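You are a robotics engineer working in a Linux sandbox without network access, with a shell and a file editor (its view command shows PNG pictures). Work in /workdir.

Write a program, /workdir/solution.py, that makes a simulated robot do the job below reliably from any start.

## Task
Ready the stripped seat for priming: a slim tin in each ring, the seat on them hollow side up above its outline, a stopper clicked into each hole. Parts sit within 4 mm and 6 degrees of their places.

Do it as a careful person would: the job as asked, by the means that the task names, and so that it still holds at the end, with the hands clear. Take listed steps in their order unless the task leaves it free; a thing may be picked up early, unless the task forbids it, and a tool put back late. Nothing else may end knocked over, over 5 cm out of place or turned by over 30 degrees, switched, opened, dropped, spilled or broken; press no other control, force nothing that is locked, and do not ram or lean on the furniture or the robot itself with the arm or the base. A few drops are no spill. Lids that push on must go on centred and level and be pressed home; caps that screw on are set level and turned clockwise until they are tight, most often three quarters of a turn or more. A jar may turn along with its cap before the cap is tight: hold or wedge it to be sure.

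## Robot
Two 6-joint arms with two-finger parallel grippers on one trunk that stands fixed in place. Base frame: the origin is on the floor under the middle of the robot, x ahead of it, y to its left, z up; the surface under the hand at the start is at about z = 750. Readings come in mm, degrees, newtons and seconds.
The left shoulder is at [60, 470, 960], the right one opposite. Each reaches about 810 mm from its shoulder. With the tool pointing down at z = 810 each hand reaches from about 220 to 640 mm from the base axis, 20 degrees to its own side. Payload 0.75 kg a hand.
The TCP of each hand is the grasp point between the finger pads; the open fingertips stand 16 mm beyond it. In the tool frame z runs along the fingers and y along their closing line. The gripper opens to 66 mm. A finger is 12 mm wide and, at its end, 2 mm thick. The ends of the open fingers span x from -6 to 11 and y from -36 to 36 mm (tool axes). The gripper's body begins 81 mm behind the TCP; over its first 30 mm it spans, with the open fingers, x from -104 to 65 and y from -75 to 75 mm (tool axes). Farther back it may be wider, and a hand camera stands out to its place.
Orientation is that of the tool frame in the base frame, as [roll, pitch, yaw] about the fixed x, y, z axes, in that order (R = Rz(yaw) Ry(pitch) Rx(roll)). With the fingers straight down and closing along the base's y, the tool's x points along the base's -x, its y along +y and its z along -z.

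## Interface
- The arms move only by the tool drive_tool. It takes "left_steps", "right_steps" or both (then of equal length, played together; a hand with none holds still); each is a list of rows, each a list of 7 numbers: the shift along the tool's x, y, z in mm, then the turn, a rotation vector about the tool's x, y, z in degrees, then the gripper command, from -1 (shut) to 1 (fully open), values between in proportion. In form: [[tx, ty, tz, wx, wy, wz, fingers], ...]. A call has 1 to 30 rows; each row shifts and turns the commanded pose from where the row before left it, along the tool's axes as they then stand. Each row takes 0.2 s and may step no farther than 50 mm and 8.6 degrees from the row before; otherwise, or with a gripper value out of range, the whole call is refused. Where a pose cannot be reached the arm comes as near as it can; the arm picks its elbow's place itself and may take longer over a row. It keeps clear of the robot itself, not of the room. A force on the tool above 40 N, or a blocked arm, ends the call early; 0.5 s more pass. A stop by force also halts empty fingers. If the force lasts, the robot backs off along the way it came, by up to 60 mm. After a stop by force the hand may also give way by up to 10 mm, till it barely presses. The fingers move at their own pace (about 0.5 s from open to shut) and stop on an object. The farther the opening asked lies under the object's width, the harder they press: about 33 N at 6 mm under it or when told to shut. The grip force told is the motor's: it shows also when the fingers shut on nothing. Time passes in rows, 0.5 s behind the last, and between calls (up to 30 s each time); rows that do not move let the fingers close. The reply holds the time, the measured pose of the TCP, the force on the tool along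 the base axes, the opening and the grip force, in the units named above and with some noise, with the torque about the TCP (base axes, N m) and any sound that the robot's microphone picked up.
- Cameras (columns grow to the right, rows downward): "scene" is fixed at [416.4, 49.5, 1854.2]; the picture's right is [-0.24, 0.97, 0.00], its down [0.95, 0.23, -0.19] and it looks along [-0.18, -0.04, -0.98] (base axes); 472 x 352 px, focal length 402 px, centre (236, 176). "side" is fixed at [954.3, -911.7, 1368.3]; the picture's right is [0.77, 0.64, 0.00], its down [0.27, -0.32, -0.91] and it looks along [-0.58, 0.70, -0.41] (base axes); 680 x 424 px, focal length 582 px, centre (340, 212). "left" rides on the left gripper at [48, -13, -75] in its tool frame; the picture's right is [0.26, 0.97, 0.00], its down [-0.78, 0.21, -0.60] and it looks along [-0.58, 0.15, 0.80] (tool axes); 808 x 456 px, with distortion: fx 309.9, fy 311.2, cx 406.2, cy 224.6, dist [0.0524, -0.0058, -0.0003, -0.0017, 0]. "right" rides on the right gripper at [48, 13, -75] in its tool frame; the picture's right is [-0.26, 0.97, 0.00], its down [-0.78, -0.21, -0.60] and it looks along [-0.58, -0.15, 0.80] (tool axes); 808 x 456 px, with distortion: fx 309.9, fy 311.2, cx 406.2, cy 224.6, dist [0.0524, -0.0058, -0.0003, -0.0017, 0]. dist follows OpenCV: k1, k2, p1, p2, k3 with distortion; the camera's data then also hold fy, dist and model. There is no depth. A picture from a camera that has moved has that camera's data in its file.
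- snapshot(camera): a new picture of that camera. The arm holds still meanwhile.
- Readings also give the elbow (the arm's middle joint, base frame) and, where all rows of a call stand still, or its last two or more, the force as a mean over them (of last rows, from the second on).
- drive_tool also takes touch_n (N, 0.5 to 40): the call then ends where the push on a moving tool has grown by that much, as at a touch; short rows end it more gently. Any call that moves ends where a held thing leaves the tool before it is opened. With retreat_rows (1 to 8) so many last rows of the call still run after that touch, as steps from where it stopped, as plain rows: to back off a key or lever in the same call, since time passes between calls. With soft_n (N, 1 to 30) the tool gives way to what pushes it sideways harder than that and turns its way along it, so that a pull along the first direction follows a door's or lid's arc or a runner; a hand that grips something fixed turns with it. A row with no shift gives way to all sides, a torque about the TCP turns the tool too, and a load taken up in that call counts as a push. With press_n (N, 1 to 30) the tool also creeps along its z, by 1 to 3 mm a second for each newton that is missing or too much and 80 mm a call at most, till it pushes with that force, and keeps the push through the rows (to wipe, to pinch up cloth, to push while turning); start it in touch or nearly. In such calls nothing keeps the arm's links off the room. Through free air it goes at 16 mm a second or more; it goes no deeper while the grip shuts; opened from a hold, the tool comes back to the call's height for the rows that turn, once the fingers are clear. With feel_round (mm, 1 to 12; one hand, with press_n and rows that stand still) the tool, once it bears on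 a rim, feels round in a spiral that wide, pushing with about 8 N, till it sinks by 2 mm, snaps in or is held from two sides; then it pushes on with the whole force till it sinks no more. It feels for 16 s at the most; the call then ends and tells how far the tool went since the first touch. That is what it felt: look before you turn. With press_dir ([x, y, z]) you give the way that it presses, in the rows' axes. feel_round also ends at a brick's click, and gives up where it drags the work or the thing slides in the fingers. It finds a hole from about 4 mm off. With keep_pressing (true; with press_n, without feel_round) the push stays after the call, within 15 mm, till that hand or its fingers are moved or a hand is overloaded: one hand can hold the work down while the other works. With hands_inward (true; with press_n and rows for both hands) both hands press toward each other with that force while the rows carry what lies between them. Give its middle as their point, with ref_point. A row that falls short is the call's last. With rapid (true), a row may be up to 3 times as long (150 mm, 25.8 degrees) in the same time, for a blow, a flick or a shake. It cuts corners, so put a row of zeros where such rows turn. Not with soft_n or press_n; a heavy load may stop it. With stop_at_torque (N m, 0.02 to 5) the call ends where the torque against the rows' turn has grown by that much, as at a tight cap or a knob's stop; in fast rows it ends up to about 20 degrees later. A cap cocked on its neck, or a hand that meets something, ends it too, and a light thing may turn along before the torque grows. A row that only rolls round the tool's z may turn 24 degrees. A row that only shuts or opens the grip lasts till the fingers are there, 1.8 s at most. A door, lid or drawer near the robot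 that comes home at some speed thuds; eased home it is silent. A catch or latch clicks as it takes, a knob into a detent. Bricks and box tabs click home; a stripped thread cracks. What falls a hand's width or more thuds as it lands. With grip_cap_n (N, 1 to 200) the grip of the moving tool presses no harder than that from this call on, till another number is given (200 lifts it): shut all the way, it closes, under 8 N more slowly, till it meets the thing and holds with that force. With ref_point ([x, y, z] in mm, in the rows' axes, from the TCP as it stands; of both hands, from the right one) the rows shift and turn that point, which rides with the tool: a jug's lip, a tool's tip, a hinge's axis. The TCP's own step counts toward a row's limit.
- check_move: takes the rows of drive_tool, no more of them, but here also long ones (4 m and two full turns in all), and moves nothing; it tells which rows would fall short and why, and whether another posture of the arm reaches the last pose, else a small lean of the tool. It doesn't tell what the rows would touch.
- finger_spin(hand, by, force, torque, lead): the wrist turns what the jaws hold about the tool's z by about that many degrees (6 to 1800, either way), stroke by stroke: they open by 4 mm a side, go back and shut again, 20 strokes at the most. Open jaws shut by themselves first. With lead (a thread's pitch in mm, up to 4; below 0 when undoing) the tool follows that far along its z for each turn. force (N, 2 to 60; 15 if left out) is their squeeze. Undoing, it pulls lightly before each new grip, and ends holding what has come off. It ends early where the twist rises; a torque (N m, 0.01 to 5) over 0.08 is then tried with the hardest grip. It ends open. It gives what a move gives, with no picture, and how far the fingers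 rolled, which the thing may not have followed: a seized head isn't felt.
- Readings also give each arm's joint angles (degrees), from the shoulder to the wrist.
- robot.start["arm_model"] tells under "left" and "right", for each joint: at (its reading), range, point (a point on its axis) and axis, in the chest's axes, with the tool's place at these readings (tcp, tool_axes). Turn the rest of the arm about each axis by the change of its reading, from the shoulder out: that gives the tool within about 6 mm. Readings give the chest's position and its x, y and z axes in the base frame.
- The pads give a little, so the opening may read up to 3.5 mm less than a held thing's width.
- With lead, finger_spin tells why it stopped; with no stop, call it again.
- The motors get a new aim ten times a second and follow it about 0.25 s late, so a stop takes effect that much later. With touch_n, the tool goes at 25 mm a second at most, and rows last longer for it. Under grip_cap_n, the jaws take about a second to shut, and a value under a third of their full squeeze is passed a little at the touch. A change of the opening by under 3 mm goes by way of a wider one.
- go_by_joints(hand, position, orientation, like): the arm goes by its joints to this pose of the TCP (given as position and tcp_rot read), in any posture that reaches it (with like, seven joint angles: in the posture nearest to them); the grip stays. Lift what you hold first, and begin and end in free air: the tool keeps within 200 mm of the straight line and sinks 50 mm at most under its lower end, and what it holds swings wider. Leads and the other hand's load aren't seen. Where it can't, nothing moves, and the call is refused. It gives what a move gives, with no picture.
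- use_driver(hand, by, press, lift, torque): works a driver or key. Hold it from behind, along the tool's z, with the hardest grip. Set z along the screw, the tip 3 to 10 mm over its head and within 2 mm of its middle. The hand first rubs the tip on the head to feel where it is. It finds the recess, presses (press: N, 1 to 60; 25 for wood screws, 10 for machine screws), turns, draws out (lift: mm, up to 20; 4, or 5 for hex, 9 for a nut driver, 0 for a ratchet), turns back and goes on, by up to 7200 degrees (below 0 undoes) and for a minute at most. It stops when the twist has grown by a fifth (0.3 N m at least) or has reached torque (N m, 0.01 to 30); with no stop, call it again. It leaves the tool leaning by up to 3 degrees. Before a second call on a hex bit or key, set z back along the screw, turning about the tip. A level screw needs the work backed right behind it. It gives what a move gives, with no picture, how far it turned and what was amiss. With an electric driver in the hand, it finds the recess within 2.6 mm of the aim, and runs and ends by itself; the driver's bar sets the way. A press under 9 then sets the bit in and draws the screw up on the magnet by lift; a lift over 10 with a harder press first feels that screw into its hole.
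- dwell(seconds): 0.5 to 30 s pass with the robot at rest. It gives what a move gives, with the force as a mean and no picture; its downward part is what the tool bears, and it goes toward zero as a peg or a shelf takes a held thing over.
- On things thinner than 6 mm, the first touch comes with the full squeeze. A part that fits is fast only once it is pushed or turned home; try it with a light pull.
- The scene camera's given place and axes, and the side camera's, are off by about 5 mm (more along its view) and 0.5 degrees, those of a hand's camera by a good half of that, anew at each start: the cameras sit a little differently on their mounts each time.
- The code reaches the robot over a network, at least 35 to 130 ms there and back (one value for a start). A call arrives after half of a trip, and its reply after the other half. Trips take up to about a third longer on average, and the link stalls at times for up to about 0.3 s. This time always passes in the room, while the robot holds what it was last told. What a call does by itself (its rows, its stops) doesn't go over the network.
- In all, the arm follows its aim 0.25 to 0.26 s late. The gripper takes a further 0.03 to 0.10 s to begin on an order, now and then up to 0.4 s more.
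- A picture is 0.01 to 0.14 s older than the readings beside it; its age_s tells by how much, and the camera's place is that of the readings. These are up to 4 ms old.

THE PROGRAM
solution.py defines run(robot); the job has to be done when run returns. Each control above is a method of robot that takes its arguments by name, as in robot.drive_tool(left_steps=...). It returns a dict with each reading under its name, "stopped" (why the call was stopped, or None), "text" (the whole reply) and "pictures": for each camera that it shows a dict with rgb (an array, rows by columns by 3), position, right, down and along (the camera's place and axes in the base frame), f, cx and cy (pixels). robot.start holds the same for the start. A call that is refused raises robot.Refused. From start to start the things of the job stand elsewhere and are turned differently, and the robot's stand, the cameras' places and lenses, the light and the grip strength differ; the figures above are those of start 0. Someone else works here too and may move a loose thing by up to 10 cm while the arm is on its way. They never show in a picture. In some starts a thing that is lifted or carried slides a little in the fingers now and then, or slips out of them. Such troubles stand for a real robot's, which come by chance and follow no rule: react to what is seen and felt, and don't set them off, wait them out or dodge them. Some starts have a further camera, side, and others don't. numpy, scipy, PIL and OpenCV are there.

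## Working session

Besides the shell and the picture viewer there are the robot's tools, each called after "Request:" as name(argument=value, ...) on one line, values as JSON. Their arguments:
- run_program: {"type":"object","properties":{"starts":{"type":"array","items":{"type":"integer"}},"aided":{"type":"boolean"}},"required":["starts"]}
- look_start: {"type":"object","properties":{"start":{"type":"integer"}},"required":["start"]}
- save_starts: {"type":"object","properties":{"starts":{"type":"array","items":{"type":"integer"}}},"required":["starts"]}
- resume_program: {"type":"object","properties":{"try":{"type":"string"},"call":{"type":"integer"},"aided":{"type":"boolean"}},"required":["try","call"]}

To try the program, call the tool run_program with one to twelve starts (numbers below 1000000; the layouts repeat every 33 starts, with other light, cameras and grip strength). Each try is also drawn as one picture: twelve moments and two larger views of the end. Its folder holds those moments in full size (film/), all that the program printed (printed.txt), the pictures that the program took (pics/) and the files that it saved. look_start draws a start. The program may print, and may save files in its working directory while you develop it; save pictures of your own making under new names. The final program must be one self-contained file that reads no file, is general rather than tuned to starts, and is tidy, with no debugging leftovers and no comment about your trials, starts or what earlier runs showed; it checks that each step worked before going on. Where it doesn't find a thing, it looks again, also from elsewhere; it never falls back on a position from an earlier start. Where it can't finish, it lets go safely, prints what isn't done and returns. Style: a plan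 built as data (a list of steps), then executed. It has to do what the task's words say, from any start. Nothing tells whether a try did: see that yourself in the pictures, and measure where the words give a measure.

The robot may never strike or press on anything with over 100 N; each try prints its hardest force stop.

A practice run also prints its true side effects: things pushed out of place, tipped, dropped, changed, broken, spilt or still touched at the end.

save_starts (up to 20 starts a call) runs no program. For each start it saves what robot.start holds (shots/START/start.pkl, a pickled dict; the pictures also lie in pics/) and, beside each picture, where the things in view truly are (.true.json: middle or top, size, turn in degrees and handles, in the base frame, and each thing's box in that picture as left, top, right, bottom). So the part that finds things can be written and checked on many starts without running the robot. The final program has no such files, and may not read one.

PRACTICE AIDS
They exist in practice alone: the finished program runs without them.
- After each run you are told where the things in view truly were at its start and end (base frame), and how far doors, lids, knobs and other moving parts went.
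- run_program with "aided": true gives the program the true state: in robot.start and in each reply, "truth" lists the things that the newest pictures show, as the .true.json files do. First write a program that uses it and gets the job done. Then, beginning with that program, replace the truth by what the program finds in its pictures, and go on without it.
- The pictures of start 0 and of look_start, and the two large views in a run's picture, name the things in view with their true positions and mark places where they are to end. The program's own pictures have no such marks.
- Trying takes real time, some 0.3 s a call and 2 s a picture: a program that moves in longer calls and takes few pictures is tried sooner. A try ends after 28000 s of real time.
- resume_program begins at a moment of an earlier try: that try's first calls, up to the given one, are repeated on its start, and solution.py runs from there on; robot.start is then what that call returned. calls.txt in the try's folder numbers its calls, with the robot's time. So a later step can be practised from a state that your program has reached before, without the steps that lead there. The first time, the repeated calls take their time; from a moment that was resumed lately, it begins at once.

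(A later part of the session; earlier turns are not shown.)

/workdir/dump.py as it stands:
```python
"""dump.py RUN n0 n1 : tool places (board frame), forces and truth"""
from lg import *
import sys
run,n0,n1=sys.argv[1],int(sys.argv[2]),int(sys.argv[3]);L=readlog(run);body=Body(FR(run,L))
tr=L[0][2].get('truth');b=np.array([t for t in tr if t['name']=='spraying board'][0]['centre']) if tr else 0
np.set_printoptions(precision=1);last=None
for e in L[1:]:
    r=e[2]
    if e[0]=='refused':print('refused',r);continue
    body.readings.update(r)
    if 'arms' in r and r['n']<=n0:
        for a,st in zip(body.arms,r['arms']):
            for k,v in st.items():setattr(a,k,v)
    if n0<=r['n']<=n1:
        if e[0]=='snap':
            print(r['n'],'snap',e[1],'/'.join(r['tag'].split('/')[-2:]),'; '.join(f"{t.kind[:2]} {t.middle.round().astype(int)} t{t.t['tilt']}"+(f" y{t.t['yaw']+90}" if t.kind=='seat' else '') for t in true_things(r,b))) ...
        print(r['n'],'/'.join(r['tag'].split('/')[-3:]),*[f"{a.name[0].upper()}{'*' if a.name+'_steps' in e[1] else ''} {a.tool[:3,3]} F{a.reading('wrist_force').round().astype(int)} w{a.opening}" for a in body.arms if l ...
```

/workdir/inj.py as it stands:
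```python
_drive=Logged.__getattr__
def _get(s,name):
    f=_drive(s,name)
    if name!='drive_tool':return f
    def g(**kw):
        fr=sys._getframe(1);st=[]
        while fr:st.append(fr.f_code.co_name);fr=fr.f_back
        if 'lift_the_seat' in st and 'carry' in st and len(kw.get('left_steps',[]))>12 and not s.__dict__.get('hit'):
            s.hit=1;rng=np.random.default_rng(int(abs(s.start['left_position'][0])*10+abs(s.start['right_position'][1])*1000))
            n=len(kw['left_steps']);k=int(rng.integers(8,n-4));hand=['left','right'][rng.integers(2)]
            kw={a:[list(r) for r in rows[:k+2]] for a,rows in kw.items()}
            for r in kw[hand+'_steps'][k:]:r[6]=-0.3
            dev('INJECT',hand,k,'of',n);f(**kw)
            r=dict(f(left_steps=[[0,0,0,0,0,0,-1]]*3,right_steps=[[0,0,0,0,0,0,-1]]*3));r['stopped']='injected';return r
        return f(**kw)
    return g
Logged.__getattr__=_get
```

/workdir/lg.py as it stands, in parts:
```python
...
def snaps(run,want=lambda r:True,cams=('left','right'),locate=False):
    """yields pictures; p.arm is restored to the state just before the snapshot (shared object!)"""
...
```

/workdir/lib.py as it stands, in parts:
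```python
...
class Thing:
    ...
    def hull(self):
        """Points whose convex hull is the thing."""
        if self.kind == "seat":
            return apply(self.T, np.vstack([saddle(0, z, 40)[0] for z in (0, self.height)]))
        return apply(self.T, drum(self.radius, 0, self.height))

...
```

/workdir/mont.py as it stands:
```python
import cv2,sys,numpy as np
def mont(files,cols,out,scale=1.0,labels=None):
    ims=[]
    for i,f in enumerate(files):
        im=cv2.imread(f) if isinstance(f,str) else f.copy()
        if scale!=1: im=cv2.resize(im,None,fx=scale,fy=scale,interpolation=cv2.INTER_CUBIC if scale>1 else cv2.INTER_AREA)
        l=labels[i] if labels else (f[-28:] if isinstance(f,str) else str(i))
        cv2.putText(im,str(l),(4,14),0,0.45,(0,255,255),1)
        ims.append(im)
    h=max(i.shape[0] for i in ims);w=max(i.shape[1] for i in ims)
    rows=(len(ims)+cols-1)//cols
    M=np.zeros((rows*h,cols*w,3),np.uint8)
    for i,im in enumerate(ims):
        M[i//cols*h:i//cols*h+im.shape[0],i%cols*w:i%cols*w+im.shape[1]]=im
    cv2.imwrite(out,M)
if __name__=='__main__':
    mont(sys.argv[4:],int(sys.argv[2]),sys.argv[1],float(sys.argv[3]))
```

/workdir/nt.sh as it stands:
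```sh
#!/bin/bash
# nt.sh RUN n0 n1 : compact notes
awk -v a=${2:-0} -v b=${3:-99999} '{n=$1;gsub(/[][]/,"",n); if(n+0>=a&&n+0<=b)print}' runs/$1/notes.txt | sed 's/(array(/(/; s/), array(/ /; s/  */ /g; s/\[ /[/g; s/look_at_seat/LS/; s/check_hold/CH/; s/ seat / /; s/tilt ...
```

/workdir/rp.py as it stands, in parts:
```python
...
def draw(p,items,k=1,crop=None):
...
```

Request:
run_program(starts=[66,68,69,73,74,87,91,93,95,80,97,77], aided=true)

```text
start 66: the program ran to its end; ended at 1280 s after 657 calls; force stops 0; side effects: none; picture: runs/023_start66/film.png
truly, at the start (base frame, mm): stripped seat middle [372.0, 377.0, 767.0], turned -90.0 degrees; slim tin middle [458.0, -18.0, 805.0], turned 84.0 degrees; slim tin middle [281.0, -109.0, 805.0], turned -52.0 degrees; masking stopper middle [295.0, -353.0, 763.0], turned -82.0 degrees; masking stopper middle [327.0, -367.0, 763.0], turned 31.0 degrees; masking stopper middle [395.0, -113.0, 772.0], turned 161.0 degrees; spraying board middle [372.0, 120.0, 759.0], turned -90.0 degrees; sanding block middle [545.0, 150.0, 765.0], turned -86.0 degrees; wire brush middle [522.0, -45.0, 770.0], turned -90.0 degrees; cordless drill gear slider middle [680.0, 92.0, 988.0], slid to 0.0 (shut 0.0, open 14.0); hub cap middle [575.0, -250.0, 782.0], turned -70.0 degrees; cordless drill middle [680.0, 82.0, 896.0], turned -90.0 degrees; cordless drill reversing slider middle [683.0, 101.0, 908.0], slid to 0.0 (shut 0.0, open 6.0); cordless drill trigger middle [680.0, 77.0, 904.0], slid to -0.0 (shut 0.0, open 9.0); tricycle wheel middle [575.0, -250.0, 765.0], turned -70.0 degrees; cordless drill wire brush middle [680.0, -63.0, 952.0], turned to 0.0 degrees (shut 0.0, open 360.0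)
truly, at the end (base frame, mm): stripped seat middle [373.0, 35.0, 859.0], turned -90.0 degrees; slim tin middle [372.0, 92.0, 805.0], turned 98.0 degrees; slim tin middle [372.0, -43.0, 805.0], turned -52.0 degrees; masking stopper middle [372.0, -87.0, 867.0], turned 164.0 degrees; masking stopper middle [315.0, 97.0, 867.0], turned 2.0 degrees; masking stopper middle [431.0, 97.0, 867.0], turned 163.0 degrees; rusty nut middle [525.0, 485.0, 752.0], turned -90.0 degrees; lid middle [715.0, -460.0, 985.0], turned -110.0 degrees; steel parts dish middle [575.0, -418.0, 771.0], turned -90.0 degrees
truly, parts that move: cordless drill gear slider slides from 0 (shut) to 14 (open) mm: 0 at the start, 0 to 0 on the way, 0 at the end; cordless drill reversing slider slides from 0 (shut) to 6 (open) mm: 0 at the start, 0 to 0 on the way, 0 at the end; cordless drill trigger slides from 0 (shut) to 9 (open) mm: -0 at the start, -0 to -0 on the way, -0 at the end; cordless drill wire brush turns from 0 (shut) to 360 (open) degrees: 0 at the start, 0 to 0 on the way, 0 at the end
Not yet so that the seat lies on the tins: the seat was stopped or lost on its way.
Not yet so that the seat lies on the tins: the seat was stopped or lost on its way.
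Not yet so that the seat lies on the tins: the seat was stopped or lost on its way.
Not yet so that a stopper is clicked into the nose hole: the stopper is not where it was.
Not yet so that a stopper is clicked into the nose hole: a stopper is not where it was.
Done: the seat is ready for priming.

start 68: the program ran to its end; ended at 739 s after 386 calls; force stops 0; side effects: slim tin on the floor; picture: runs/023_start68/film.png
truly, at the start (base frame, mm): stripped seat middle [422.0, 277.0, 767.0], turned -90.0 degrees; slim tin middle [338.0, 15.0, 805.0], turned 46.0 degrees; slim tin middle [464.0, -427.0, 800.0], turned 30.0 degrees; masking stopper middle [302.0, -245.0, 763.0], turned -43.0 degrees; masking stopper middle [446.0, -72.0, 772.0], turned 53.0 degrees; masking stopper middle [473.0, -151.0, 772.0], turned -167.0 degrees; wire brush middle [572.0, -145.0, 770.0], turned -90.0 degrees; spraying board middle [422.0, 20.0, 759.0], turned -90.0 degrees; flat screwdriver middle [625.0, -150.0, 765.0], turned 92.0 degrees; cordless drill wire brush middle [730.0, -163.0, 952.0], turned to 0.0 degrees (shut 0.0, open 360.0); hub cap middle [625.0, -350.0, 782.0], turned -70.0 degrees; tricycle wheel middle [625.0, -350.0, 765.0], turned -70.0 degrees; cordless drill gear slider middle [730.0, -8.0, 988.0], slid to 0.0 (shut 0.0, open 14.0); sanding block middle [595.0, 50.0, 765.0], turned -86.0 degrees; cordless drill trigger middle [730.0, -23.0, 904.0], slid to -0.0 (shut 0.0, open 9.0); cordless drill middle [730.0, -18.0, 896.0], turned -90.0 degrees
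truly, at the end (base frame, mm): stripped seat middle [422.0, 277.0, 767.0], turned -90.0 degrees; slim tin middle [725.0, 1.0, 28.0], turned -92.0 degrees; slim tin middle [464.0, -427.0, 800.0], turned 30.0 degrees; masking stopper middle [302.0, -245.0, 763.0], turned -43.0 degrees; masking stopper middle [405.0, -330.0, 772.0], turned 25.0 degrees; masking stopper middle [467.0, -315.0, 772.0], turned -167.0 degrees; steel parts dish middle [625.0, -518.0, 771.0], turned -90.0 degrees
truly, parts that move: cordless drill wire brush turns from 0 (shut) to 360 (open) degrees: 0 at the start, 0 to 0 on the way, 0 at the end; cordless drill gear slider slides from 0 (shut) to 14 (open) mm: 0 at the start, 0 to 0 on the way, 0 at the end; cordless drill trigger slides from 0 (shut) to 9 (open) mm: -0 at the start, -0 to -0 on the way, -0 at the end; cordless drill reversing slider slides from 0 (shut) to 6 (open) mm: 0 at the start, 0 to 0 on the way, 0 at the end
Not yet so that a tin stands in each ring: the right arm was stopped on its way.
Not yet so that a tin stands in each ring: the tin is not in the hand.
Not yet so that the parts are found: a tin is not in sight.
Not yet so that the parts are found: a tin is not in sight.
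Not yet so that the parts are found: a tin is not in sight.
Not yet so that the parts are found: a tin is not in sight.
Not yet so that the parts are found: a tin is not in sight.
Not yet so that the parts are found: a tin is not in sight.
Not yet so that the parts are found: a tin is not in sight.
Not yet so that the parts are found: a tin is not in sight.
Not yet so that the parts are found: a tin is not in sight.
Not yet so that the parts are found: a tin is not in sight.
Not yet so that the parts are found: a tin is not in sight.
Not yet so that the parts are found: a tin is not in sight.
Not yet so that the parts are found: a tin is not in sight.
Not yet so that the parts are found: a tin is not in sight.
Not done: the parts are found; the seat lies flat and off the rings; no stopper is in the way; a tin stands in each ring; the seat lies within reach of both hands; the seat lies on the tins; the seat lies above its outline; a stopper is clicked into the far rear hole; a stopper is clicked into the near rear hole; a stopper is clicked into the nose hole; the seat still lies above its outline.

start 69: the program ran to its end; ended at 922 s after 404 calls; force stops 0; side effects: none; picture: runs/023_start69/film.png
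truly, at the start (base frame, mm): stripped seat middle [422.0, 328.0, 767.0], turned -90.0 degrees; slim tin middle [468.0, -134.0, 805.0], turned -117.0 degrees; slim tin middle [416.0, -329.0, 805.0], turned -136.0 degrees; masking stopper middle [347.0, -382.0, 763.0], turned 57.0 degrees; masking stopper middle [304.0, -64.0, 763.0], turned -131.0 degrees; masking stopper middle [483.0, -197.0, 772.0], turned 118.0 degrees; spraying board middle [422.0, 70.0, 759.0], turned -90.0 degrees; wire brush middle [572.0, -95.0, 770.0], turned -90.0 degrees; sanding block middle [595.0, 100.0, 765.0], turned -86.0 degrees; flat screwdriver middle [625.0, -100.0, 765.0], turned 92.0 degrees; cordless drill gear slider middle [730.0, 42.0, 988.0], slid to 0.0 (shut 0.0, open 14.0); cordless drill wire brush middle [730.0, -113.0, 952.0], turned to 0.0 degrees (shut 0.0, open 360.0); cordless drill middle [730.0, 32.0, 896.0], turned -90.0 degrees; hub cap middle [625.0, -300.0, 782.0], turned -70.0 degrees; cordless drill reversing slider middle [733.0, 51.0, 908.0], slid to 0.0 (shut 0.0, open 6.0); cordless drill trigger middle [730.0, 27.0, 904.0], slid to -0.0 (shut 0.0, open 9.0)
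truly, at the end (base frame, mm): stripped seat middle [371.0, 160.0, 767.0], turned -116.0 degrees; slim tin middle [423.0, 43.0, 805.0], turned -102.0 degrees; slim tin middle [423.0, -94.0, 805.0], turned -103.0 degrees; masking stopper middle [347.0, -382.0, 763.0], turned 57.0 degrees; masking stopper middle [510.0, -372.0, 763.0], turned -179.0 degrees; masking stopper middle [498.0, -251.0, 772.0], turned 74.0 degrees; rusty nut middle [575.0, 435.0, 752.0], turned -90.0 degrees
truly, parts that move: cordless drill gear slider slides from 0 (shut) to 14 (open) mm: 0 at the start, 0 to 0 on the way, 0 at the end; cordless drill wire brush turns from 0 (shut) to 360 (open) degrees: 0 at the start, 0 to 0 on the way, 0 at the end; cordless drill reversing slider slides from 0 (shut) to 6 (open) mm: 0 at the start, 0 to 0 on the way, 0 at the end; cordless drill trigger slides from 0 (shut) to 9 (open) mm: -0 at the start, -0 to -0 on the way, -0 at the end
Not yet so that a tin stands in each ring: the right arm was stopped on its way.
Not yet so that the seat lies on the tins: the seat is not where it was.
Not yet so that the seat lies on the tins: the seat is not where it was.
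Not yet so that the seat lies on the tins: the seat does not come up level.
Not yet so that the seat lies on the tins: the seat is not where it was.
Not done: the seat lies on the tins; the seat lies above its outline; a stopper is clicked into the far rear hole; a stopper is clicked into the near rear hole; a stopper is clicked into the nose hole; the seat still lies above its outline.

start 73: the program ran to its end; ended at 720 s after 341 calls; force stops 0; side effects: bare seat on the floor; bare seat is still touched; picture: runs/023_start73/film.png
truly, at the start (base frame, mm): stripped seat middle [472.0, 377.0, 767.0], turned -90.0 degrees; slim tin middle [479.0, -167.0, 805.0], turned -111.0 degrees; slim tin middle [525.0, -331.0, 800.0], turned 121.0 degrees; masking stopper middle [581.0, -137.0, 772.0], turned 84.0 degrees; masking stopper middle [389.0, 123.0, 772.0], turned 96.0 degrees; masking stopper middle [434.0, -370.0, 763.0], turned -101.0 degrees; spraying board middle [472.0, 120.0, 759.0], turned -90.0 degrees; sanding block middle [645.0, 150.0, 765.0], turned -86.0 degrees; wire brush middle [622.0, -45.0, 770.0], turned -90.0 degrees; cotton rag middle [676.0, 317.0, 756.0], its own corners [[720.0, 357.0, 753.0], [771.0, 257.0, 753.0], [618.0, 219.0, 753.0], [585.0, 383.0, 753.0]], 94% lying open; cordless drill gear slider middle [780.0, 92.0, 988.0], slid to 0.0 (shut 0.0, open 14.0); cordless drill middle [780.0, 82.0, 896.0], turned -90.0 degrees; cordless drill reversing slider middle [783.0, 101.0, 908.0], slid to 0.0 (shut 0.0, open 6.0); cordless drill trigger middle [780.0, 77.0, 904.0], slid to -0.0 (shut 0.0, open 9.0); rusty bolt middle [645.0, 450.0, 764.0], turned -90.0 degrees; flat screwdriver middle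 [675.0, -50.0, 765.0], turned 92.0 degrees
truly, at the end (base frame, mm): stripped seat middle [64.0, 205.0, 93.0], turned -75.0 degrees; slim tin middle [474.0, 93.0, 805.0], turned -129.0 degrees; slim tin middle [473.0, -43.0, 805.0], turned 76.0 degrees; masking stopper middle [563.0, -232.0, 772.0], turned 128.0 degrees; masking stopper middle [399.0, -319.0, 763.0], turned 116.0 degrees; masking stopper middle [434.0, -370.0, 763.0], turned -101.0 degrees
truly, parts that move: cordless drill gear slider slides from 0 (shut) to 14 (open) mm: 0 at the start, 0 to 0 on the way, 0 at the end; cordless drill reversing slider slides from 0 (shut) to 6 (open) mm: 0 at the start, 0 to 0 on the way, 0 at the end; cordless drill trigger slides from 0 (shut) to 9 (open) mm: -0 at the start, -0 to -0 on the way, -0 at the end; cordless drill wire brush turns from 0 (shut) to 360 (open) degrees: 0 at the start, 0 to 0 on the way, 0 at the end
Not yet so that the seat lies on the tins: the seat was stopped or lost on its way.
Not yet so that the seat lies flat and off the rings: no hand can slide the seat.
Not yet so that the seat lies flat and off the rings: the seat is not where it was.
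Not yet so that the seat lies flat and off the rings: the seat is not where it was.
Not yet so that the seat lies flat and off the rings: the seat is not where it was.
Not yet so that the seat lies flat and off the rings: the seat is not where it was.
Not yet so that the seat lies flat and off the rings: the seat is not where it was.
Not done: the seat lies flat and off the rings; no stopper is in the way; a tin stands in each ring; the seat lies within reach of both hands; the seat lies on the tins; the seat lies above its outline; a stopper is clicked into the far rear hole; a stopper is clicked into the near rear hole; a stopper is clicked into the nose hole; the seat still lies above its outline.

start 74: the program ran to its end; ended at 847 s after 503 calls; force stops 0; side effects: none; picture: runs/023_start74/film.png
truly, at the start (base frame, mm): stripped seat middle [568.0, 428.0, 767.0], turned 94.0 degrees; slim tin middle [470.0, -104.0, 805.0], turned -96.0 degrees; slim tin middle [550.0, -435.0, 796.0], turned -132.0 degrees; masking stopper middle [624.0, -154.0, 772.0], turned -127.0 degrees; masking stopper middle [468.0, -235.0, 772.0], turned 100.0 degrees; masking stopper middle [573.0, -187.0, 772.0], turned -162.0 degrees; spraying board middle [572.0, 70.0, 759.0], turned -90.0 degrees
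truly, at the end (base frame, mm): stripped seat middle [574.0, -16.0, 859.0], turned -91.0 degrees; slim tin middle [574.0, 44.0, 805.0], turned -95.0 degrees; slim tin middle [572.0, -93.0, 805.0], turned -133.0 degrees; masking stopper middle [633.0, 46.0, 867.0], turned -132.0 degrees; masking stopper middle [573.0, -137.0, 867.0], turned 100.0 degrees; masking stopper middle [517.0, 47.0, 867.0], turned 154.0 degrees
truly, parts that move: cordless drill gear slider slides from 0 (shut) to 14 (open) mm: 0 at the start, 0 to 0 on the way, 0 at the end; cordless drill reversing slider slides from 0 (shut) to 6 (open) mm: 0 at the start, 0 to 0 on the way, 0 at the end; cordless drill trigger slides from 0 (shut) to 9 (open) mm: -0 at the start, -0 to -0 on the way, -0 at the end; cordless drill wire brush turns from 0 (shut) to 360 (open) degrees: 0 at the start, 0 to 0 on the way, 0 at the end
Not yet so that the seat lies on the tins: the seat was stopped or lost on its way.
Done: the seat is ready for priming.

start 87: the program ran to its end; ended at 785 s after 425 calls; force stops 0; side effects: none; picture: runs/023_start87/film.png
truly, at the start (base frame, mm): stripped seat middle [522.0, 278.0, 767.0], turned -90.0 degrees; slim tin middle [421.0, -355.0, 805.0], turned 8.0 degrees; slim tin middle [560.0, -327.0, 805.0], turned 93.0 degrees; masking stopper middle [450.0, -235.0, 772.0], turned 76.0 degrees; masking stopper middle [507.0, -3.0, 772.0], turned 34.0 degrees; masking stopper middle [588.0, -426.0, 763.0], turned 61.0 degrees; spraying board middle [522.0, 20.0, 759.0], turned -90.0 degrees; wire brush middle [672.0, -145.0, 770.0], turned -90.0 degrees
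truly, at the end (base frame, mm): stripped seat middle [523.0, -67.0, 859.0], turned -90.0 degrees; slim tin middle [523.0, -143.0, 805.0], turned 23.0 degrees; slim tin middle [523.0, -8.0, 805.0], turned 127.0 degrees; masking stopper middle [465.0, -4.0, 867.0], turned 19.0 degrees; masking stopper middle [522.0, -188.0, 867.0], turned 78.0 degrees; masking stopper middle [581.0, -5.0, 867.0], turned 90.0 degrees
truly, parts that move: cordless drill gear slider slides from 0 (shut) to 14 (open) mm: 0 at the start, 0 to 0 on the way, 0 at the end; cordless drill reversing slider slides from 0 (shut) to 6 (open) mm: 0 at the start, 0 to 0 on the way, 0 at the end; cordless drill trigger slides from 0 (shut) to 9 (open) mm: -0 at the start, -0 to -0 on the way, -0 at the end; cordless drill wire brush turns from 0 (shut) to 360 (open) degrees: 0 at the start, 0 to 0 on the way, 0 at the end
Not yet so that the parts are found: a tin is not in sight.
Not yet so that the seat lies on the tins: the seat was stopped or lost on its way.
Done: the seat is ready for priming.

start 91: the program ran to its end; ended at 965 s after 524 calls; force stops 0; side effects: none; picture: runs/023_start91/film.png
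truly, at the start (base frame, mm): stripped seat middle [570.0, 306.0, 767.0], turned -90.0 degrees; slim tin middle [523.0, -10.0, 805.0], turned 29.0 degrees; slim tin middle [549.0, -532.0, 777.0], turned -179.0 degrees; masking stopper middle [563.0, -260.0, 772.0], turned 102.0 degrees; masking stopper middle [554.0, -321.0, 772.0], turned 43.0 degrees; masking stopper middle [469.0, -255.0, 772.0], turned -163.0 degrees; wire brush middle [722.0, -195.0, 770.0], turned -90.0 degrees; spraying board middle [572.0, -30.0, 759.0], turned -90.0 degrees; hub cap middle [775.0, -400.0, 782.0], turned -70.0 degrees; flat screwdriver middle [775.0, -200.0, 765.0], turned 92.0 degrees; tricycle wheel middle [775.0, -400.0, 765.0], turned -70.0 degrees; cordless drill wire brush middle [880.0, -213.0, 952.0], turned to 0.0 degrees (shut 0.0, open 360.0)
truly, at the end (base frame, mm): stripped seat middle [573.0, -116.0, 859.0], turned -90.0 degrees; slim tin middle [572.0, -59.0, 805.0], turned 30.0 degrees; slim tin middle [573.0, -193.0, 805.0], turned -18.0 degrees; masking stopper middle [631.0, -54.0, 867.0], turned 177.0 degrees; masking stopper middle [515.0, -54.0, 867.0], turned 30.0 degrees; masking stopper middle [573.0, -238.0, 867.0], turned -178.0 degrees
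truly, parts that move: cordless drill wire brush turns from 0 (shut) to 360 (open) degrees: 0 at the start, 0 to 0 on the way, 0 at the end; cordless drill reversing slider slides from 0 (shut) to 6 (open) mm: 0 at the start, 0 to 0 on the way, 0 at the end; cordless drill gear slider slides from 0 (shut) to 14 (open) mm: 0 at the start, 0 to 0 on the way, 0 at the end; cordless drill trigger slides from 0 (shut) to 9 (open) mm: -0 at the start, -0 to -0 on the way, -0 at the end
Not yet so that the seat lies on the tins: the seat was stopped or lost on its way.
Not yet so that a stopper is clicked into the near rear hole: the right hand was stopped.
Done: the seat is ready for priming.

start 93: the program ran to its end; ended at 675 s after 394 calls; force stops 0; side effects: none; picture: runs/023_start93/film.png
truly, at the start (base frame, mm): stripped seat middle [422.0, 277.0, 767.0], turned -90.0 degrees; slim tin middle [419.0, -74.0, 805.0], turned -66.0 degrees; slim tin middle [444.0, -475.0, 796.0], turned -125.0 degrees; masking stopper middle [319.0, -181.0, 772.0], turned 21.0 degrees; masking stopper middle [362.0, -191.0, 772.0], turned 93.0 degrees; masking stopper middle [339.0, -117.0, 772.0], turned 108.0 degrees; spraying board middle [422.0, 20.0, 759.0], turned -90.0 degrees; wire brush middle [572.0, -145.0, 770.0], turned -90.0 degrees; hub cap middle [625.0, -350.0, 782.0], turned -70.0 degrees; cordless drill wire brush middle [730.0, -163.0, 952.0], turned to 0.0 degrees (shut 0.0, open 360.0); tricycle wheel middle [625.0, -350.0, 765.0], turned -70.0 degrees; flat screwdriver middle [625.0, -150.0, 765.0], turned 92.0 degrees; lid middle [760.0, -335.0, 869.0], turned -85.0 degrees; steel parts dish middle [625.0, -518.0, 771.0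], turned -90.0 degrees; sanding block middle [595.0, 50.0, 765.0], turned -86.0 degrees; gloss paint tin middle [760.0, -335.0, 808.0], turned -85.0 degrees
truly, at the end (base frame, mm): stripped seat middle [422.0, -67.0, 859.0], turned -91.0 degrees; slim tin middle [421.0, -8.0, 805.0], turned -51.0 degrees; slim tin middle [423.0, -143.0, 805.0], turned -80.0 degrees; masking stopper middle [420.0, -188.0, 867.0], turned 7.0 degrees; masking stopper middle [365.0, -3.0, 867.0], turned 30.0 degrees; masking stopper middle [481.0, -5.0, 867.0], turned 90.0 degrees; steel parts dish middle [625.0, -518.0, 771.0], turned -90.0 degrees
truly, parts that move: cordless drill wire brush turns from 0 (shut) to 360 (open) degrees: 0 at the start, 0 to 0 on the way, 0 at the end; cordless drill gear slider slides from 0 (shut) to 14 (open) mm: 0 at the start, 0 to 0 on the way, 0 at the end; cordless drill reversing slider slides from 0 (shut) to 6 (open) mm: 0 at the start, 0 to 0 on the way, 0 at the end; cordless drill trigger slides from 0 (shut) to 9 (open) mm: -0 at the start, -0 to -0 on the way, -0 at the end
Not yet so that the seat lies on the tins: the seat was stopped or lost on its way.
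Done: the seat is ready for priming.

start 95: the program ran to its end; ended at 789 s after 429 calls; force stops 1, the hardest at 40 N; side effects: none; picture: runs/023_start95/film.png
truly, at the start (base frame, mm): stripped seat middle [334.0, 324.0, 767.0], turned 96.0 degrees; slim tin middle [369.0, 55.0, 805.0], turned 160.0 degrees; slim tin middle [427.0, -174.0, 805.0], turned 132.0 degrees; masking stopper middle [439.0, -432.0, 763.0], turned -101.0 degrees; masking stopper middle [272.0, -111.0, 772.0], turned -40.0 degrees; masking stopper middle [390.0, -95.0, 772.0], turned -88.0 degrees; spraying board middle [372.0, 20.0, 759.0], turned -90.0 degrees; cotton rag middle [576.0, 217.0, 756.0], its own corners [[620.0, 257.0, 753.0], [671.0, 157.0, 753.0], [518.0, 119.0, 753.0], [485.0, 283.0, 753.0]], 94% lying open; rusty bolt middle [545.0, 350.0, 764.0], turned -90.0 degrees; sanding block middle [545.0, 50.0, 765.0], turned -86.0 degrees; rusty washer middle [560.0, 388.0, 751.0], turned -90.0 degrees; cordless drill gear slider middle [680.0, -8.0, 988.0], slid to 0.0 (shut 0.0, open 14.0); cordless drill reversing slider middle [683.0, 1.0, 908.0], slid to 0.0 (shut 0.0, open 6.0); cordless drill middle [680.0, -18.0, 896.0], turned -90.0 degrees; cordless drill trigger middle [680.0, -23.0, 904.0], slid to -0.0 (shut 0.0, open 9.0); wire brush middle [522.0, -145.0, 770.0], turned -90.0 degrees
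truly, at the end (base frame, mm): stripped seat middle [373.0, -66.0, 859.0], turned -91.0 degrees; slim tin middle [373.0, -7.0, 805.0], turned 160.0 degrees; slim tin middle [373.0, -145.0, 805.0], turned 132.0 degrees; masking stopper middle [372.0, -187.0, 867.0], turned -73.0 degrees; masking stopper middle [432.0, -4.0, 867.0], turned -39.0 degrees; masking stopper middle [316.0, -3.0, 867.0], turned -177.0 degrees; steel parts dish middle [575.0, -518.0, 771.0], turned -90.0 degrees
truly, parts that move: cordless drill gear slider slides from 0 (shut) to 14 (open) mm: 0 at the start, 0 to 0 on the way, 0 at the end; cordless drill reversing slider slides from 0 (shut) to 6 (open) mm: 0 at the start, 0 to 0 on the way, 0 at the end; cordless drill trigger slides from 0 (shut) to 9 (open) mm: -0 at the start, -0 to -0 on the way, -0 at the end; cordless drill wire brush turns from 0 (shut) to 360 (open) degrees: 0 at the start, 0 to 0 on the way, 0 at the end
Not yet so that the seat lies within reach of both hands: the left hand was stopped.
Not yet so that the seat lies on the tins: the seat was stopped or lost on its way.
Done: the seat is ready for priming.

start 80: the program ran to its end; ended at 1195 s after 550 calls; force stops 0; side effects: none; picture: runs/023_start80/film.png
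truly, at the start (base frame, mm): stripped seat middle [472.0, 328.0, 767.0], turned -90.0 degrees; slim tin middle [402.0, -111.0, 805.0], turned -176.0 degrees; slim tin middle [524.0, -167.0, 805.0], turned 53.0 degrees; masking stopper middle [457.0, 38.0, 772.0], turned -27.0 degrees; masking stopper middle [354.0, -33.0, 763.0], turned 60.0 degrees; masking stopper middle [555.0, -82.0, 772.0], turned -96.0 degrees; spraying board middle [472.0, 70.0, 759.0], turned -90.0 degrees; sanding block middle [645.0, 100.0, 765.0], turned -86.0 degrees; cotton rag middle [676.0, 267.0, 756.0], its own corners [[720.0, 307.0, 753.0], [771.0, 207.0, 753.0], [618.0, 169.0, 753.0], [585.0, 333.0, 753.0]], 94% lying open; rusty bolt middle [645.0, 400.0, 764.0], turned -90.0 degrees; rusty nut middle [625.0, 435.0, 752.0], turned -90.0 degrees
truly, at the end (base frame, mm): stripped seat middle [469.0, -21.0, 859.0], turned -91.0 degrees; slim tin middle [472.0, -93.0, 805.0], turned -176.0 degrees; slim tin middle [473.0, 44.0, 805.0], turned 70.0 degrees; masking stopper middle [487.0, -296.0, 772.0], turned 3.0 degrees; masking stopper middle [546.0, -280.0, 772.0], turned 91.0 degrees; masking stopper middle [489.0, -371.0, 763.0], turned -19.0 degrees
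truly, parts that move: cordless drill gear slider slides from 0 (shut) to 14 (open) mm: 0 at the start, 0 to 0 on the way, 0 at the end; cordless drill reversing slider slides from 0 (shut) to 6 (open) mm: 0 at the start, 0 to 0 on the way, 0 at the end; cordless drill trigger slides from 0 (shut) to 9 (open) mm: -0 at the start, -0 to -0 on the way, -0 at the end; cordless drill wire brush turns from 0 (shut) to 360 (open) degrees: 0 at the start, 0 to 0 on the way, 0 at the end
Not yet so that the seat lies on the tins: the seat was stopped or lost on its way.
Not yet so that the seat lies above its outline: the seat is not where it was.
Not yet so that the seat lies above its outline: the seat is not where it was.
Not yet so that the seat lies above its outline: the seat is not where it was.
Not yet so that the seat lies above its outline: the seat is not where it was.
Not yet so that the seat lies above its outline: the seat is not where it was.
Not yet so that the seat lies above its outline: the seat is not where it was.
Not done: the seat lies above its outline; a stopper is clicked into the far rear hole; a stopper is clicked into the near rear hole; a stopper is clicked into the nose hole; the seat still lies above its outline.

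start 97: the program ran to its end; ended at 681 s after 310 calls; force stops 0; side effects: bare seat on the floor; picture: runs/023_start97/film.png
truly, at the start (base frame, mm): stripped seat middle [455.0, 385.0, 767.0], turned -95.0 degrees; slim tin middle [537.0, 38.0, 805.0], turned 167.0 degrees; slim tin middle [530.0, -108.0, 805.0], turned -131.0 degrees; masking stopper middle [463.0, -267.0, 772.0], turned -4.0 degrees; masking stopper middle [520.0, -219.0, 772.0], turned 7.0 degrees; masking stopper middle [376.0, -21.0, 772.0], turned -86.0 degrees; spraying board middle [472.0, 120.0, 759.0], turned -90.0 degrees; wire brush middle [622.0, -45.0, 770.0], turned -90.0 degrees; sanding block middle [645.0, 150.0, 765.0], turned -86.0 degrees; hub cap middle [675.0, -250.0, 782.0], turned -70.0 degrees; flat screwdriver middle [675.0, -50.0, 765.0], turned 92.0 degrees; tricycle wheel middle [675.0, -250.0, 765.0], turned -70.0 degrees
truly, at the end (base frame, mm): stripped seat middle [232.0, 187.0, 35.0], turned -15.0 degrees; slim tin middle [473.0, 92.0, 805.0], turned 166.0 degrees; slim tin middle [472.0, -43.0, 805.0], turned -131.0 degrees; masking stopper middle [463.0, -267.0, 772.0], turned -4.0 degrees; masking stopper middle [520.0, -219.0, 772.0], turned 7.0 degrees; masking stopper middle [528.0, -277.0, 772.0], turned -116.0 degrees
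truly, parts that move: cordless drill gear slider slides from 0 (shut) to 14 (open) mm: 0 at the start, 0 to 0 on the way, 0 at the end; cordless drill reversing slider slides from 0 (shut) to 6 (open) mm: 0 at the start, 0 to 0 on the way, 0 at the end; cordless drill trigger slides from 0 (shut) to 9 (open) mm: -0 at the start, -0 to -0 on the way, -0 at the end; cordless drill wire brush turns from 0 (shut) to 360 (open) degrees: 0 at the start, 0 to 0 on the way, 0 at the end
Not yet so that the seat lies on the tins: the seat was stopped or lost on its way.
Not yet so that the seat lies flat and off the rings: the seat is not where it was.
Not yet so that the seat lies flat and off the rings: the seat is not where it was.
Not yet so that the seat lies flat and off the rings: the seat is not where it was.
Not yet so that the seat lies flat and off the rings: the seat is not where it was.
Not yet so that the seat lies flat and off the rings: the seat is not where it was.
Not yet so that the seat lies flat and off the rings: the seat is not where it was.
Not done: the seat lies flat and off the rings; no stopper is in the way; a tin stands in each ring; the seat lies within reach of both hands; the seat lies on the tins; the seat lies above its outline; a stopper is clicked into the far rear hole; a stopper is clicked into the near rear hole; a stopper is clicked into the nose hole; the seat still lies above its outline.

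start 77: the program ran to its end; ended at 900 s after 434 calls; force stops 0; side effects: none; picture: runs/023_start77/film.png
truly, at the start (base frame, mm): stripped seat middle [422.0, 327.0, 767.0], turned -90.0 degrees; slim tin middle [371.0, -11.0, 805.0], turned -103.0 degrees; slim tin middle [411.0, -425.0, 777.0], turned 174.0 degrees; masking stopper middle [316.0, 96.0, 772.0], turned 25.0 degrees; masking stopper middle [381.0, -92.0, 772.0], turned -157.0 degrees; masking stopper middle [480.0, -405.0, 763.0], turned 1.0 degrees; spraying board middle [422.0, 70.0, 759.0], turned -90.0 degrees; sanding block middle [595.0, 100.0, 765.0], turned -86.0 degrees; wire brush middle [572.0, -95.0, 770.0], turned -90.0 degrees; cordless drill gear slider middle [730.0, 42.0, 988.0], slid to 0.0 (shut 0.0, open 14.0); flat screwdriver middle [625.0, -100.0, 765.0], turned 92.0 degrees; cordless drill middle [730.0, 32.0, 896.0], turned -90.0 degrees; cordless drill wire brush middle [730.0, -113.0, 952.0], turned to 0.0 degrees (shut 0.0, open 360.0); cordless drill reversing slider middle [733.0, 51.0, 908.0], slid to 0.0 (shut 0.0, open 6.0); cotton rag middle [626.0, 267.0, 756.0], its own corners [[670.0, 307.0, 753.0], [721.0, 207.0, 753.0], [568.0, 169.0, 753.0], [535.0, 333.0, 753.0]], 94% lying open; cordless drill trigger middle [730.0, 27.0, 904.0], slid to -0.0 (shut 0.0, open 9.0)
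truly, at the end (base frame, mm): stripped seat middle [402.0, 275.0, 767.0], turned -109.0 degrees; slim tin middle [425.0, 43.0, 805.0], turned 111.0 degrees; slim tin middle [394.0, -401.0, 796.0], turned -109.0 degrees; masking stopper middle [498.0, -312.0, 772.0], turned -20.0 degrees; masking stopper middle [437.0, -296.0, 772.0], turned 136.0 degrees; masking stopper middle [480.0, -405.0, 763.0], turned 1.0 degrees
truly, parts that move: cordless drill gear slider slides from 0 (shut) to 14 (open) mm: 0 at the start, 0 to 0 on the way, 0 at the end; cordless drill wire brush turns from 0 (shut) to 360 (open) degrees: 0 at the start, 0 to 0 on the way, 0 at the end; cordless drill reversing slider slides from 0 (shut) to 6 (open) mm: 0 at the start, 0 to 0 on the way, 0 at the end; cordless drill trigger slides from 0 (shut) to 9 (open) mm: -0 at the start, -0 to -0 on the way, -0 at the end
Not yet so that the seat lies on the tins: the seat was stopped or lost on its way.
Not yet so that a tin stands in each ring: no hand can get at a tin.
Not yet so that a tin stands in each ring: no hand can get at a tin.
Not yet so that a tin stands in each ring: no hand can get at a tin.
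Not yet so that a tin stands in each ring: no hand can get at a tin.
Not yet so that a tin stands in each ring: no hand can get at a tin.
Not yet so that a tin stands in each ring: no hand can get at a tin.
Not done: a tin stands in each ring; the seat lies within reach of both hands; the seat lies on the tins; the seat lies above its outline; a stopper is clicked into the far rear hole; a stopper is clicked into the near rear hole; a stopper is clicked into the nose hole; the seat still lies above its outline.
```

```bash
cd /workdir; ./nt.sh 023_start69 215 404 | grep -v "^\S* \(st\|tin\) " | cut -c1-150
```

```text
[233] inspect right tin [0.4 -164.9 45.9] tilt 1 | err [-0.6 -0.9 -0.1] tilt 0
[235] inspect right tin [0.2 -27.5 45.9] | err [-0.8 -0.5 -0.1] tilt 0
[235] [-46.8 95.1 8. ] yaw -26.2 | err [0.2 1.1 0. ] yaw -26.0
[235] == the lies within reach of both hands clock 440.30 [0. 0. 0. 0. 0. 0. 0.8 0.5] [-0. 0.2 0. 0.1 -0.2 0. 0.8 0.5]
[239] LS left [-47.1 93.8 8. ] yaw -26.1 | err [-0.1 -0.2 -0. ] yaw -26.0 ([76, 166] [100., 68.]))
[239] == the lies on the tins clock 451.70 [-0.1 -0. 0.1 0.2 -0.1 -0.1 0.8 0.5] [0. 0. 0. 0. 0. 0. 0.9 0.6]
[243] LS right [-47.6 94.7 7.9] yaw -25.9 | err [-0.6 0.7 -0.1] yaw -26.0 ([92, 217] [98., 66.]))
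[247] LS left [-48.3 94.1 7.8] yaw -26.1 | err [-1.3 0.1 -0.2] yaw -26.0 ([105, 168] [100., 51.]))
[247] measure_seat [-47.9 94.4 7.8] yaw -26.0 | err [-0.9 0.4 -0.2] yaw -26.0
[253] LS left [-47.9 94.4 7.8] yaw -26.0 | err [-0.9 0.4 -0.2] yaw -26.0 None
[253] PRINT Not yet so that the lies on the tins: the seat is not where it was.
[253] == the parts are found clock 505.20 [0.1 0. -0. -0.1 0.2 0.1 0.8 0.5] [-0.1 0.3 -0.3 0.1 0.3 -0.2 0.9 0.4]
[259] seats [([-46.9, 95.2, -2. ]), 1.5922957075832977, np.float64(0.6897506925207756))]
[279] inspect right st [89.1 -441. 3.3] | err [1.1 1. -0.7] tilt 0
[281] inspect right st [-74.6 -451.6 3.7] | err [0.4 0.4 -0.3] tilt 0
[283] inspect right tin [0.5 -164.6 46. ] tilt 1 | err [-0.5 -0.6 -0. ] tilt 0
[285] inspect right tin [0.1 -27.5 46.3] | err [-0.9 -0.5 0.3] tilt 0
[285] [-47.4 93.7 8. ] yaw -25.8 | err [-0.4 -0.3 0. ] yaw -26.0
[285] == the lies within reach of both hands clock 580.40 [0. 0. 0. 0. 0. 0. 0.8 0.5] [-0.1 0.1 -0.1 0.1 -0. -0.2 1. 0.6]
[289] LS left [-46.8 93.8 8. ] yaw -26.1 | err [0.2 -0.2 -0. ] yaw -26.0 ([73, 163] [100., 67.]))
[289] == the lies on the tins clock 591.70 [0. -0.2 0.1 0. -0. 0. 0.8 0.6] [0. 0. 0. 0. 0. 0. 1. 0.6]
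[293] LS right [-47.7 94.8 7.9] yaw -25.9 | err [-0.7 0.8 -0.1] yaw -26.0 ([109, 212] [98., 64.]))
[297] LS left [-48.4 94.2 7.8] tilt 1 yaw -26.1 | err [-1.4 0.2 -0.2] yaw -26.0 ([107, 170] [100., 51.]))
[297] measure_seat [-48. 94.5 7.8] yaw -26.0 | err [-1. 0.5 -0.2] yaw -26.0
[303] LS left [-46.6 94.7 8. ] yaw -26.3 | err [0.4 0.7 -0. ] yaw -26.0 ([0, 30] [0., 100.]))
[309] LS right [-46.5 93.4 8. ] yaw -26.3 | err [0.5 -0.6 -0. ] yaw -26.0 ([26, 99] [96., 92.]))
[317] lifted left [-6.2 0.2 -2.8 0.7 -0.2 1.5] 0.22 0.00
[317] PRINT Not yet so that the lies on the tins: the seat does not come up level.
[318] let_go/stop_holding/relax STOP stopped in row 1 (left hand): the held thing left the tool; the commanded pose is now the measured one HEARD None
[320] let_go/lower_seat STOP stopped in row 5 (right hand): the force on the tool changed by as much as was asked; the commanded pose now lies on the 
[323] == the parts are found clock 669.80 [-0.1 -0.1 0.1 0.1 0. 0.2 0.9 0.3] [-0. 0. 0.2 0.2 -0.4 -0.1 1. 0.4]
[328] seats [([-50.8, 90.6, -1.7]), 1.8932981678755065, np.float64(0.7186629526462396))]
[348] inspect right st [88.5 -440.6 3.3] | err [0.5 1.4 -0.7] tilt 0
[350] inspect right tin [0.4 -164.7 45.9] tilt 1 | err [-0.6 -0.7 -0.1] tilt 0
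[352] inspect right tin [0.3 -27.1 46. ] | err [-0.7 -0.1 -0. ] tilt 0
[352] [-50.8 90.6 8. ] yaw -26.2 | err [0.2 0.6 0. ] yaw -26.0
[352] == the lies within reach of both hands clock 746.60 [0. 0. 0. 0. 0. 0. 0.8 0.4] [-0. 0. -0.2 0. 0.1 -0.1 1. 0.6]
[356] LS left [-50.9 89.3 8. ] yaw -26.1 | err [0.1 -0.7 0. ] yaw -26.0 ([73, 168] [100., 70.]))
[356] == the lies on the tins clock 757.90 [-0. -0.1 0.1 0.1 0.1 -0.2 0.8 0.4] [0. 0. 0. 0. 0. 0. 1. 0.6]
[360] LS right [-51.5 90.1 7.8] yaw -26.0 | err [-0.5 0.1 -0.2] yaw -26.0 ([109, 220] [98., 67.]))
[364] LS left [-51.4 88.7 8. ] yaw -26.3 | err [-0.4 -1.3 0. ] yaw -26.0 ([100, 192] [100., 62.]))
[364] measure_seat [-51.6 89.4 7.9] yaw -26.2 | err [-0.6 -0.6 -0.1] yaw -26.0
[370] LS left [-51.6 89.4 7.9] yaw -26.2 | err [-0.6 -0.6 -0.1] yaw -26.0 None
[370] PRINT Not yet so that the lies on the tins: the seat is not where it was.
[370] == the parts are found clock 810.00 [-0.1 0.1 -0.3 -0. 0.1 -0.2 0.8 0.3] [-0. 0. -0.1 0. 0.1 -0. 0.9 0.6]
[376] seats [([-50.8, 90.6, -1.8]), 1.8717392610334607, np.float64(0.7214484679665738))]
[396] inspect right tin [0.3 -164.9 45.9] tilt 1 | err [-0.7 -0.9 -0.1] tilt 0
[398] inspect right tin [0.3 -27.6 45.9] tilt 1 | err [-0.7 -0.6 -0.1] tilt 0
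[398] [-50.8 90.6 8. ] yaw -26.2 | err [0.2 0.6 0. ] yaw -26.0
[398] == the lies within reach of both hands clock 893.10 [0. 0. 0. 0. 0. 0. 0.8 0.5] [-0.1 0.2 -0.3 -0.1 0.2 0. 0.9 0.6]
[402] LS left [-50.9 89.3 8. ] yaw -26.2 | err [0.1 -0.7 -0. ] yaw -26.0 ([67, 162] [100., 66.]))
[404] PRINT Not done: the lies on the tins; the seat lies above its outline; a st is clicked into the far rear hole; a st is clicked into the near rea
```

```bash
cd /workdir; grep -n "PRINT\|STOP" runs/023_start68/notes.txt | head -5| cut -c1-200; ./nt.sh 023_start68 85 160 | cut -c1-150; grep "INJECT" runs/023_*/notes.txt
```

```text
26:[105] stand_a_tin/move/put/travel/go STOP stopped in row 6 (right hand): the held thing left the tool; the commanded pose is now the measured one HEARD None
27:[105] PRINT Not yet so that a tin stands in each ring: the right arm was stopped on its way.
41:[143] PRINT Not yet so that a tin stands in each ring: the tin is not in the hand.
42:[144] let_go/release/open_to/open_to STOP None HEARD thud
45:[171] PRINT Not yet so that the parts are found: a tin is not in sight.
[89] inspect right st [44.6 -334.3 15. ] tilt 1 | err [-0.4 0.7 2. ] tilt 0
[89] == a tin stands in each ring clock 137.90 [0. 0. 0. 0. 0. 0. 1. 0.5] [-0. -0.4 -0.1 0. 0.3 -0.1 1.1 0.5]
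[91] inspect right tin [-84.4 -5.7 46.5] tilt 1 | err [-0.4 -0.7 0.5] tilt 0
[104] CH right [6.4 0.1 24.8] axis [-20.9 0.3 -97.8] w 54.80 0.65 tin [-84.5 -6.7 81.2] | err [-0.5 0.3 -1.8] tilt 1
[105] stand_a_tin/move/put/travel/go STOP stopped in row 6 (right hand): the held thing left the tool; the commanded pose is now the measured one HEAR
[105] PRINT Not yet so that a tin stands in each ring: the right arm was stopped on its way.
[108] == the parts are found clock 165.10 [0. 0. 0. 0. 0. 0. 1. 0.5] [-0.1 0. -0. -0.1 0.2 0. 1.1 0.5]
[111] seats [([0.4, 257.6, -2.8]), 0.6029002745566487, np.float64(0.7120418848167539))]
[121] inspect left tin [-20.4 24.2 33.7] tilt 97 | err [0.6 -0.8 -0.3] tilt 98
[125] inspect right st [-119. -264.9 5. ] | err [1. 0.1 1. ] tilt 0
[127] inspect right tin [-20.6 25.3 31.4] tilt 97 | err [0.4 0.3 -2.6] tilt 98
[127] [0.4 257.6 8. ] yaw -0.1 | err [0.4 0.6 0. ] yaw 0.0
[127] tin [40.5 -446.7 42. ] tilt 12 | err [-1.5 0.3 1. ] tilt 12
[127] tin [-20.6 25.3 31.4] tilt 97 | err [0.4 0.3 -2.6] tilt 98
[127] st [-16.9 -348.6 13.6] tilt 1 | err [0.1 1.4 0.6] tilt 0
[127] st [44.6 -333.2 13.7] tilt 1 | err [-0.4 1.8 0.7] tilt 0
[127] st [-119. -264.9 5. ] | err [1. 0.1 1. ] tilt 0
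[127] == a tin stands in each ring clock 214.60 [0. 0. 0. 0. 0. 0. 1. 0.5] [0.1 -0. -0.1 -0. 0.1 -0.1 1. 0.5]
[131] inspect left tin [-20.6 24.2 33.4] tilt 97 | err [0.4 -0.8 -0.6] tilt 98
[143] PRINT Not yet so that a tin stands in each ring: the tin is not in the hand.
[144] let_go/release/open_to/open_to STOP None HEARD thud
[146] == the parts are found clock 247.30 [0. -0.1 0.2 0.4 -0.1 -0.1 1. 0.4] [0. 0. 0. 0. 0. 0. 0.9 0.5]
[149] seats [([0.4, 257.3, -2.7]), 0.5102400400864425, np.float64(0.7068062827225131))]
runs/023_start66/notes.txt:[165] INJECT left 8 of 22
runs/023_start73/notes.txt:[190] INJECT left 13 of 22
runs/023_start74/notes.txt:[208] INJECT right 9 of 22
runs/023_start77/notes.txt:[198] INJECT right 10 of 22
runs/023_start80/notes.txt:[222] INJECT right 17 of 22
runs/023_start87/notes.txt:[175] INJECT right 13 of 22
runs/023_start91/notes.txt:[194] INJECT right 8 of 22
runs/023_start93/notes.txt:[192] INJECT left 17 of 22
runs/023_start95/notes.txt:[222] INJECT right 16 of 22
runs/023_start97/notes.txt:[167] INJECT left 13 of 22
```

```bash
cd /workdir; python dump.py 023_start68 130 147 l | cut -c1-200; python - <<'E'
from lg import *
ims=[];L=[]
for run,ns in(('023_start68',(131,134,136,143)),('023_start69',(253,303,309,370))):
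  for p in snaps(run,lambda r:r['n'] in ns):
    it=[(t.hull(),(0,255,0)) for t in p.things if t.kind=='seat' or run[-1]=='8' and t.kind=='tin']
    ims.append(draw(p,it));L.append(f'{p.n} {p.tag[-25:]}')
mont(ims,3,'v/a.png',0.66,L)
E
```

```text
130 view/travel/go L* [-26.5  53.9 165.6] F[-7  7  0] w65.9  
131 snap left inspect/look se [  0 257   8] t0 y0.0; ti [-21  25  34] t98; ti [  42 -447   41] t12; st [-120 -265    4] t0; st [ -17 -350   13] t0; st [  45 -335   13] t0
132 take/open_to/open_to L* [-26.5  52.3 165.8] F[-2  4  1] w65.9  
133 take/travel/go L* [-34.5 101.8  88.4] F[ 1 -1  1] w65.9  
134 snap left take/look se [  0 257   8] t0 y0.0; ti [-21  25  34] t98; ti [  42 -447   41] t12; st [-120 -265    4] t0; st [ -17 -350   13] t0; st [  45 -335   13] t0
135 move/take/slide L* [-34.   83.6  71.6] F[-3  3  2] w65.9  
136 snap left take/look se [  0 257   8] t0 y0.0; ti [-21  25  34] t98; ti [  42 -447   41] t12; st [-120 -265    4] t0; st [ -17 -350   13] t0; st [  45 -335   13] t0
137 move/take/slide L* [-33.3  74.7  65.8] F[-4  4  2] w65.9  
138 take/near/slide L* [-29.4  64.7  54.2] F[-6  4  3] w65.9  
139 take/near/slide L* [-27.5  52.6  46.5] F[-3  5  3] w65.9  
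140 take/near/slide L* [-24.7  43.1  38.8] F[-4  5  3] w65.9  
141 take/open_to/open_to L* [-24.4  42.6  38.7] F[-5  5  5] w55.1  
142 move/take/slide L* [-27.9  45.3  75.9] F[ 4 -3 -4] w0.0  
143 snap left move/take se [  0 257   8] t0 y0.0; ti [-128   24   22] t93; ti [  42 -447   41] t12; st [-120 -265    4] t0; st [ -17 -350   13] t0; st [  45 -335   13] t0
144 release/open_to/open_to L* [-28.2  45.1  75.9] F[ 6 -4 -4] w65.5  thud
145 let_go/release/relax L* [-28.3  45.1  76.1] F[ 4 -2 -3] w65.5  
146 let_go/release L* [-35.3 100.3 125.4] F[ 6 -5 -3] w65.5  
147 overview/park/go L* [-107.4  620.9  289.3] F[ 0 -1 -4] w65.5  
```

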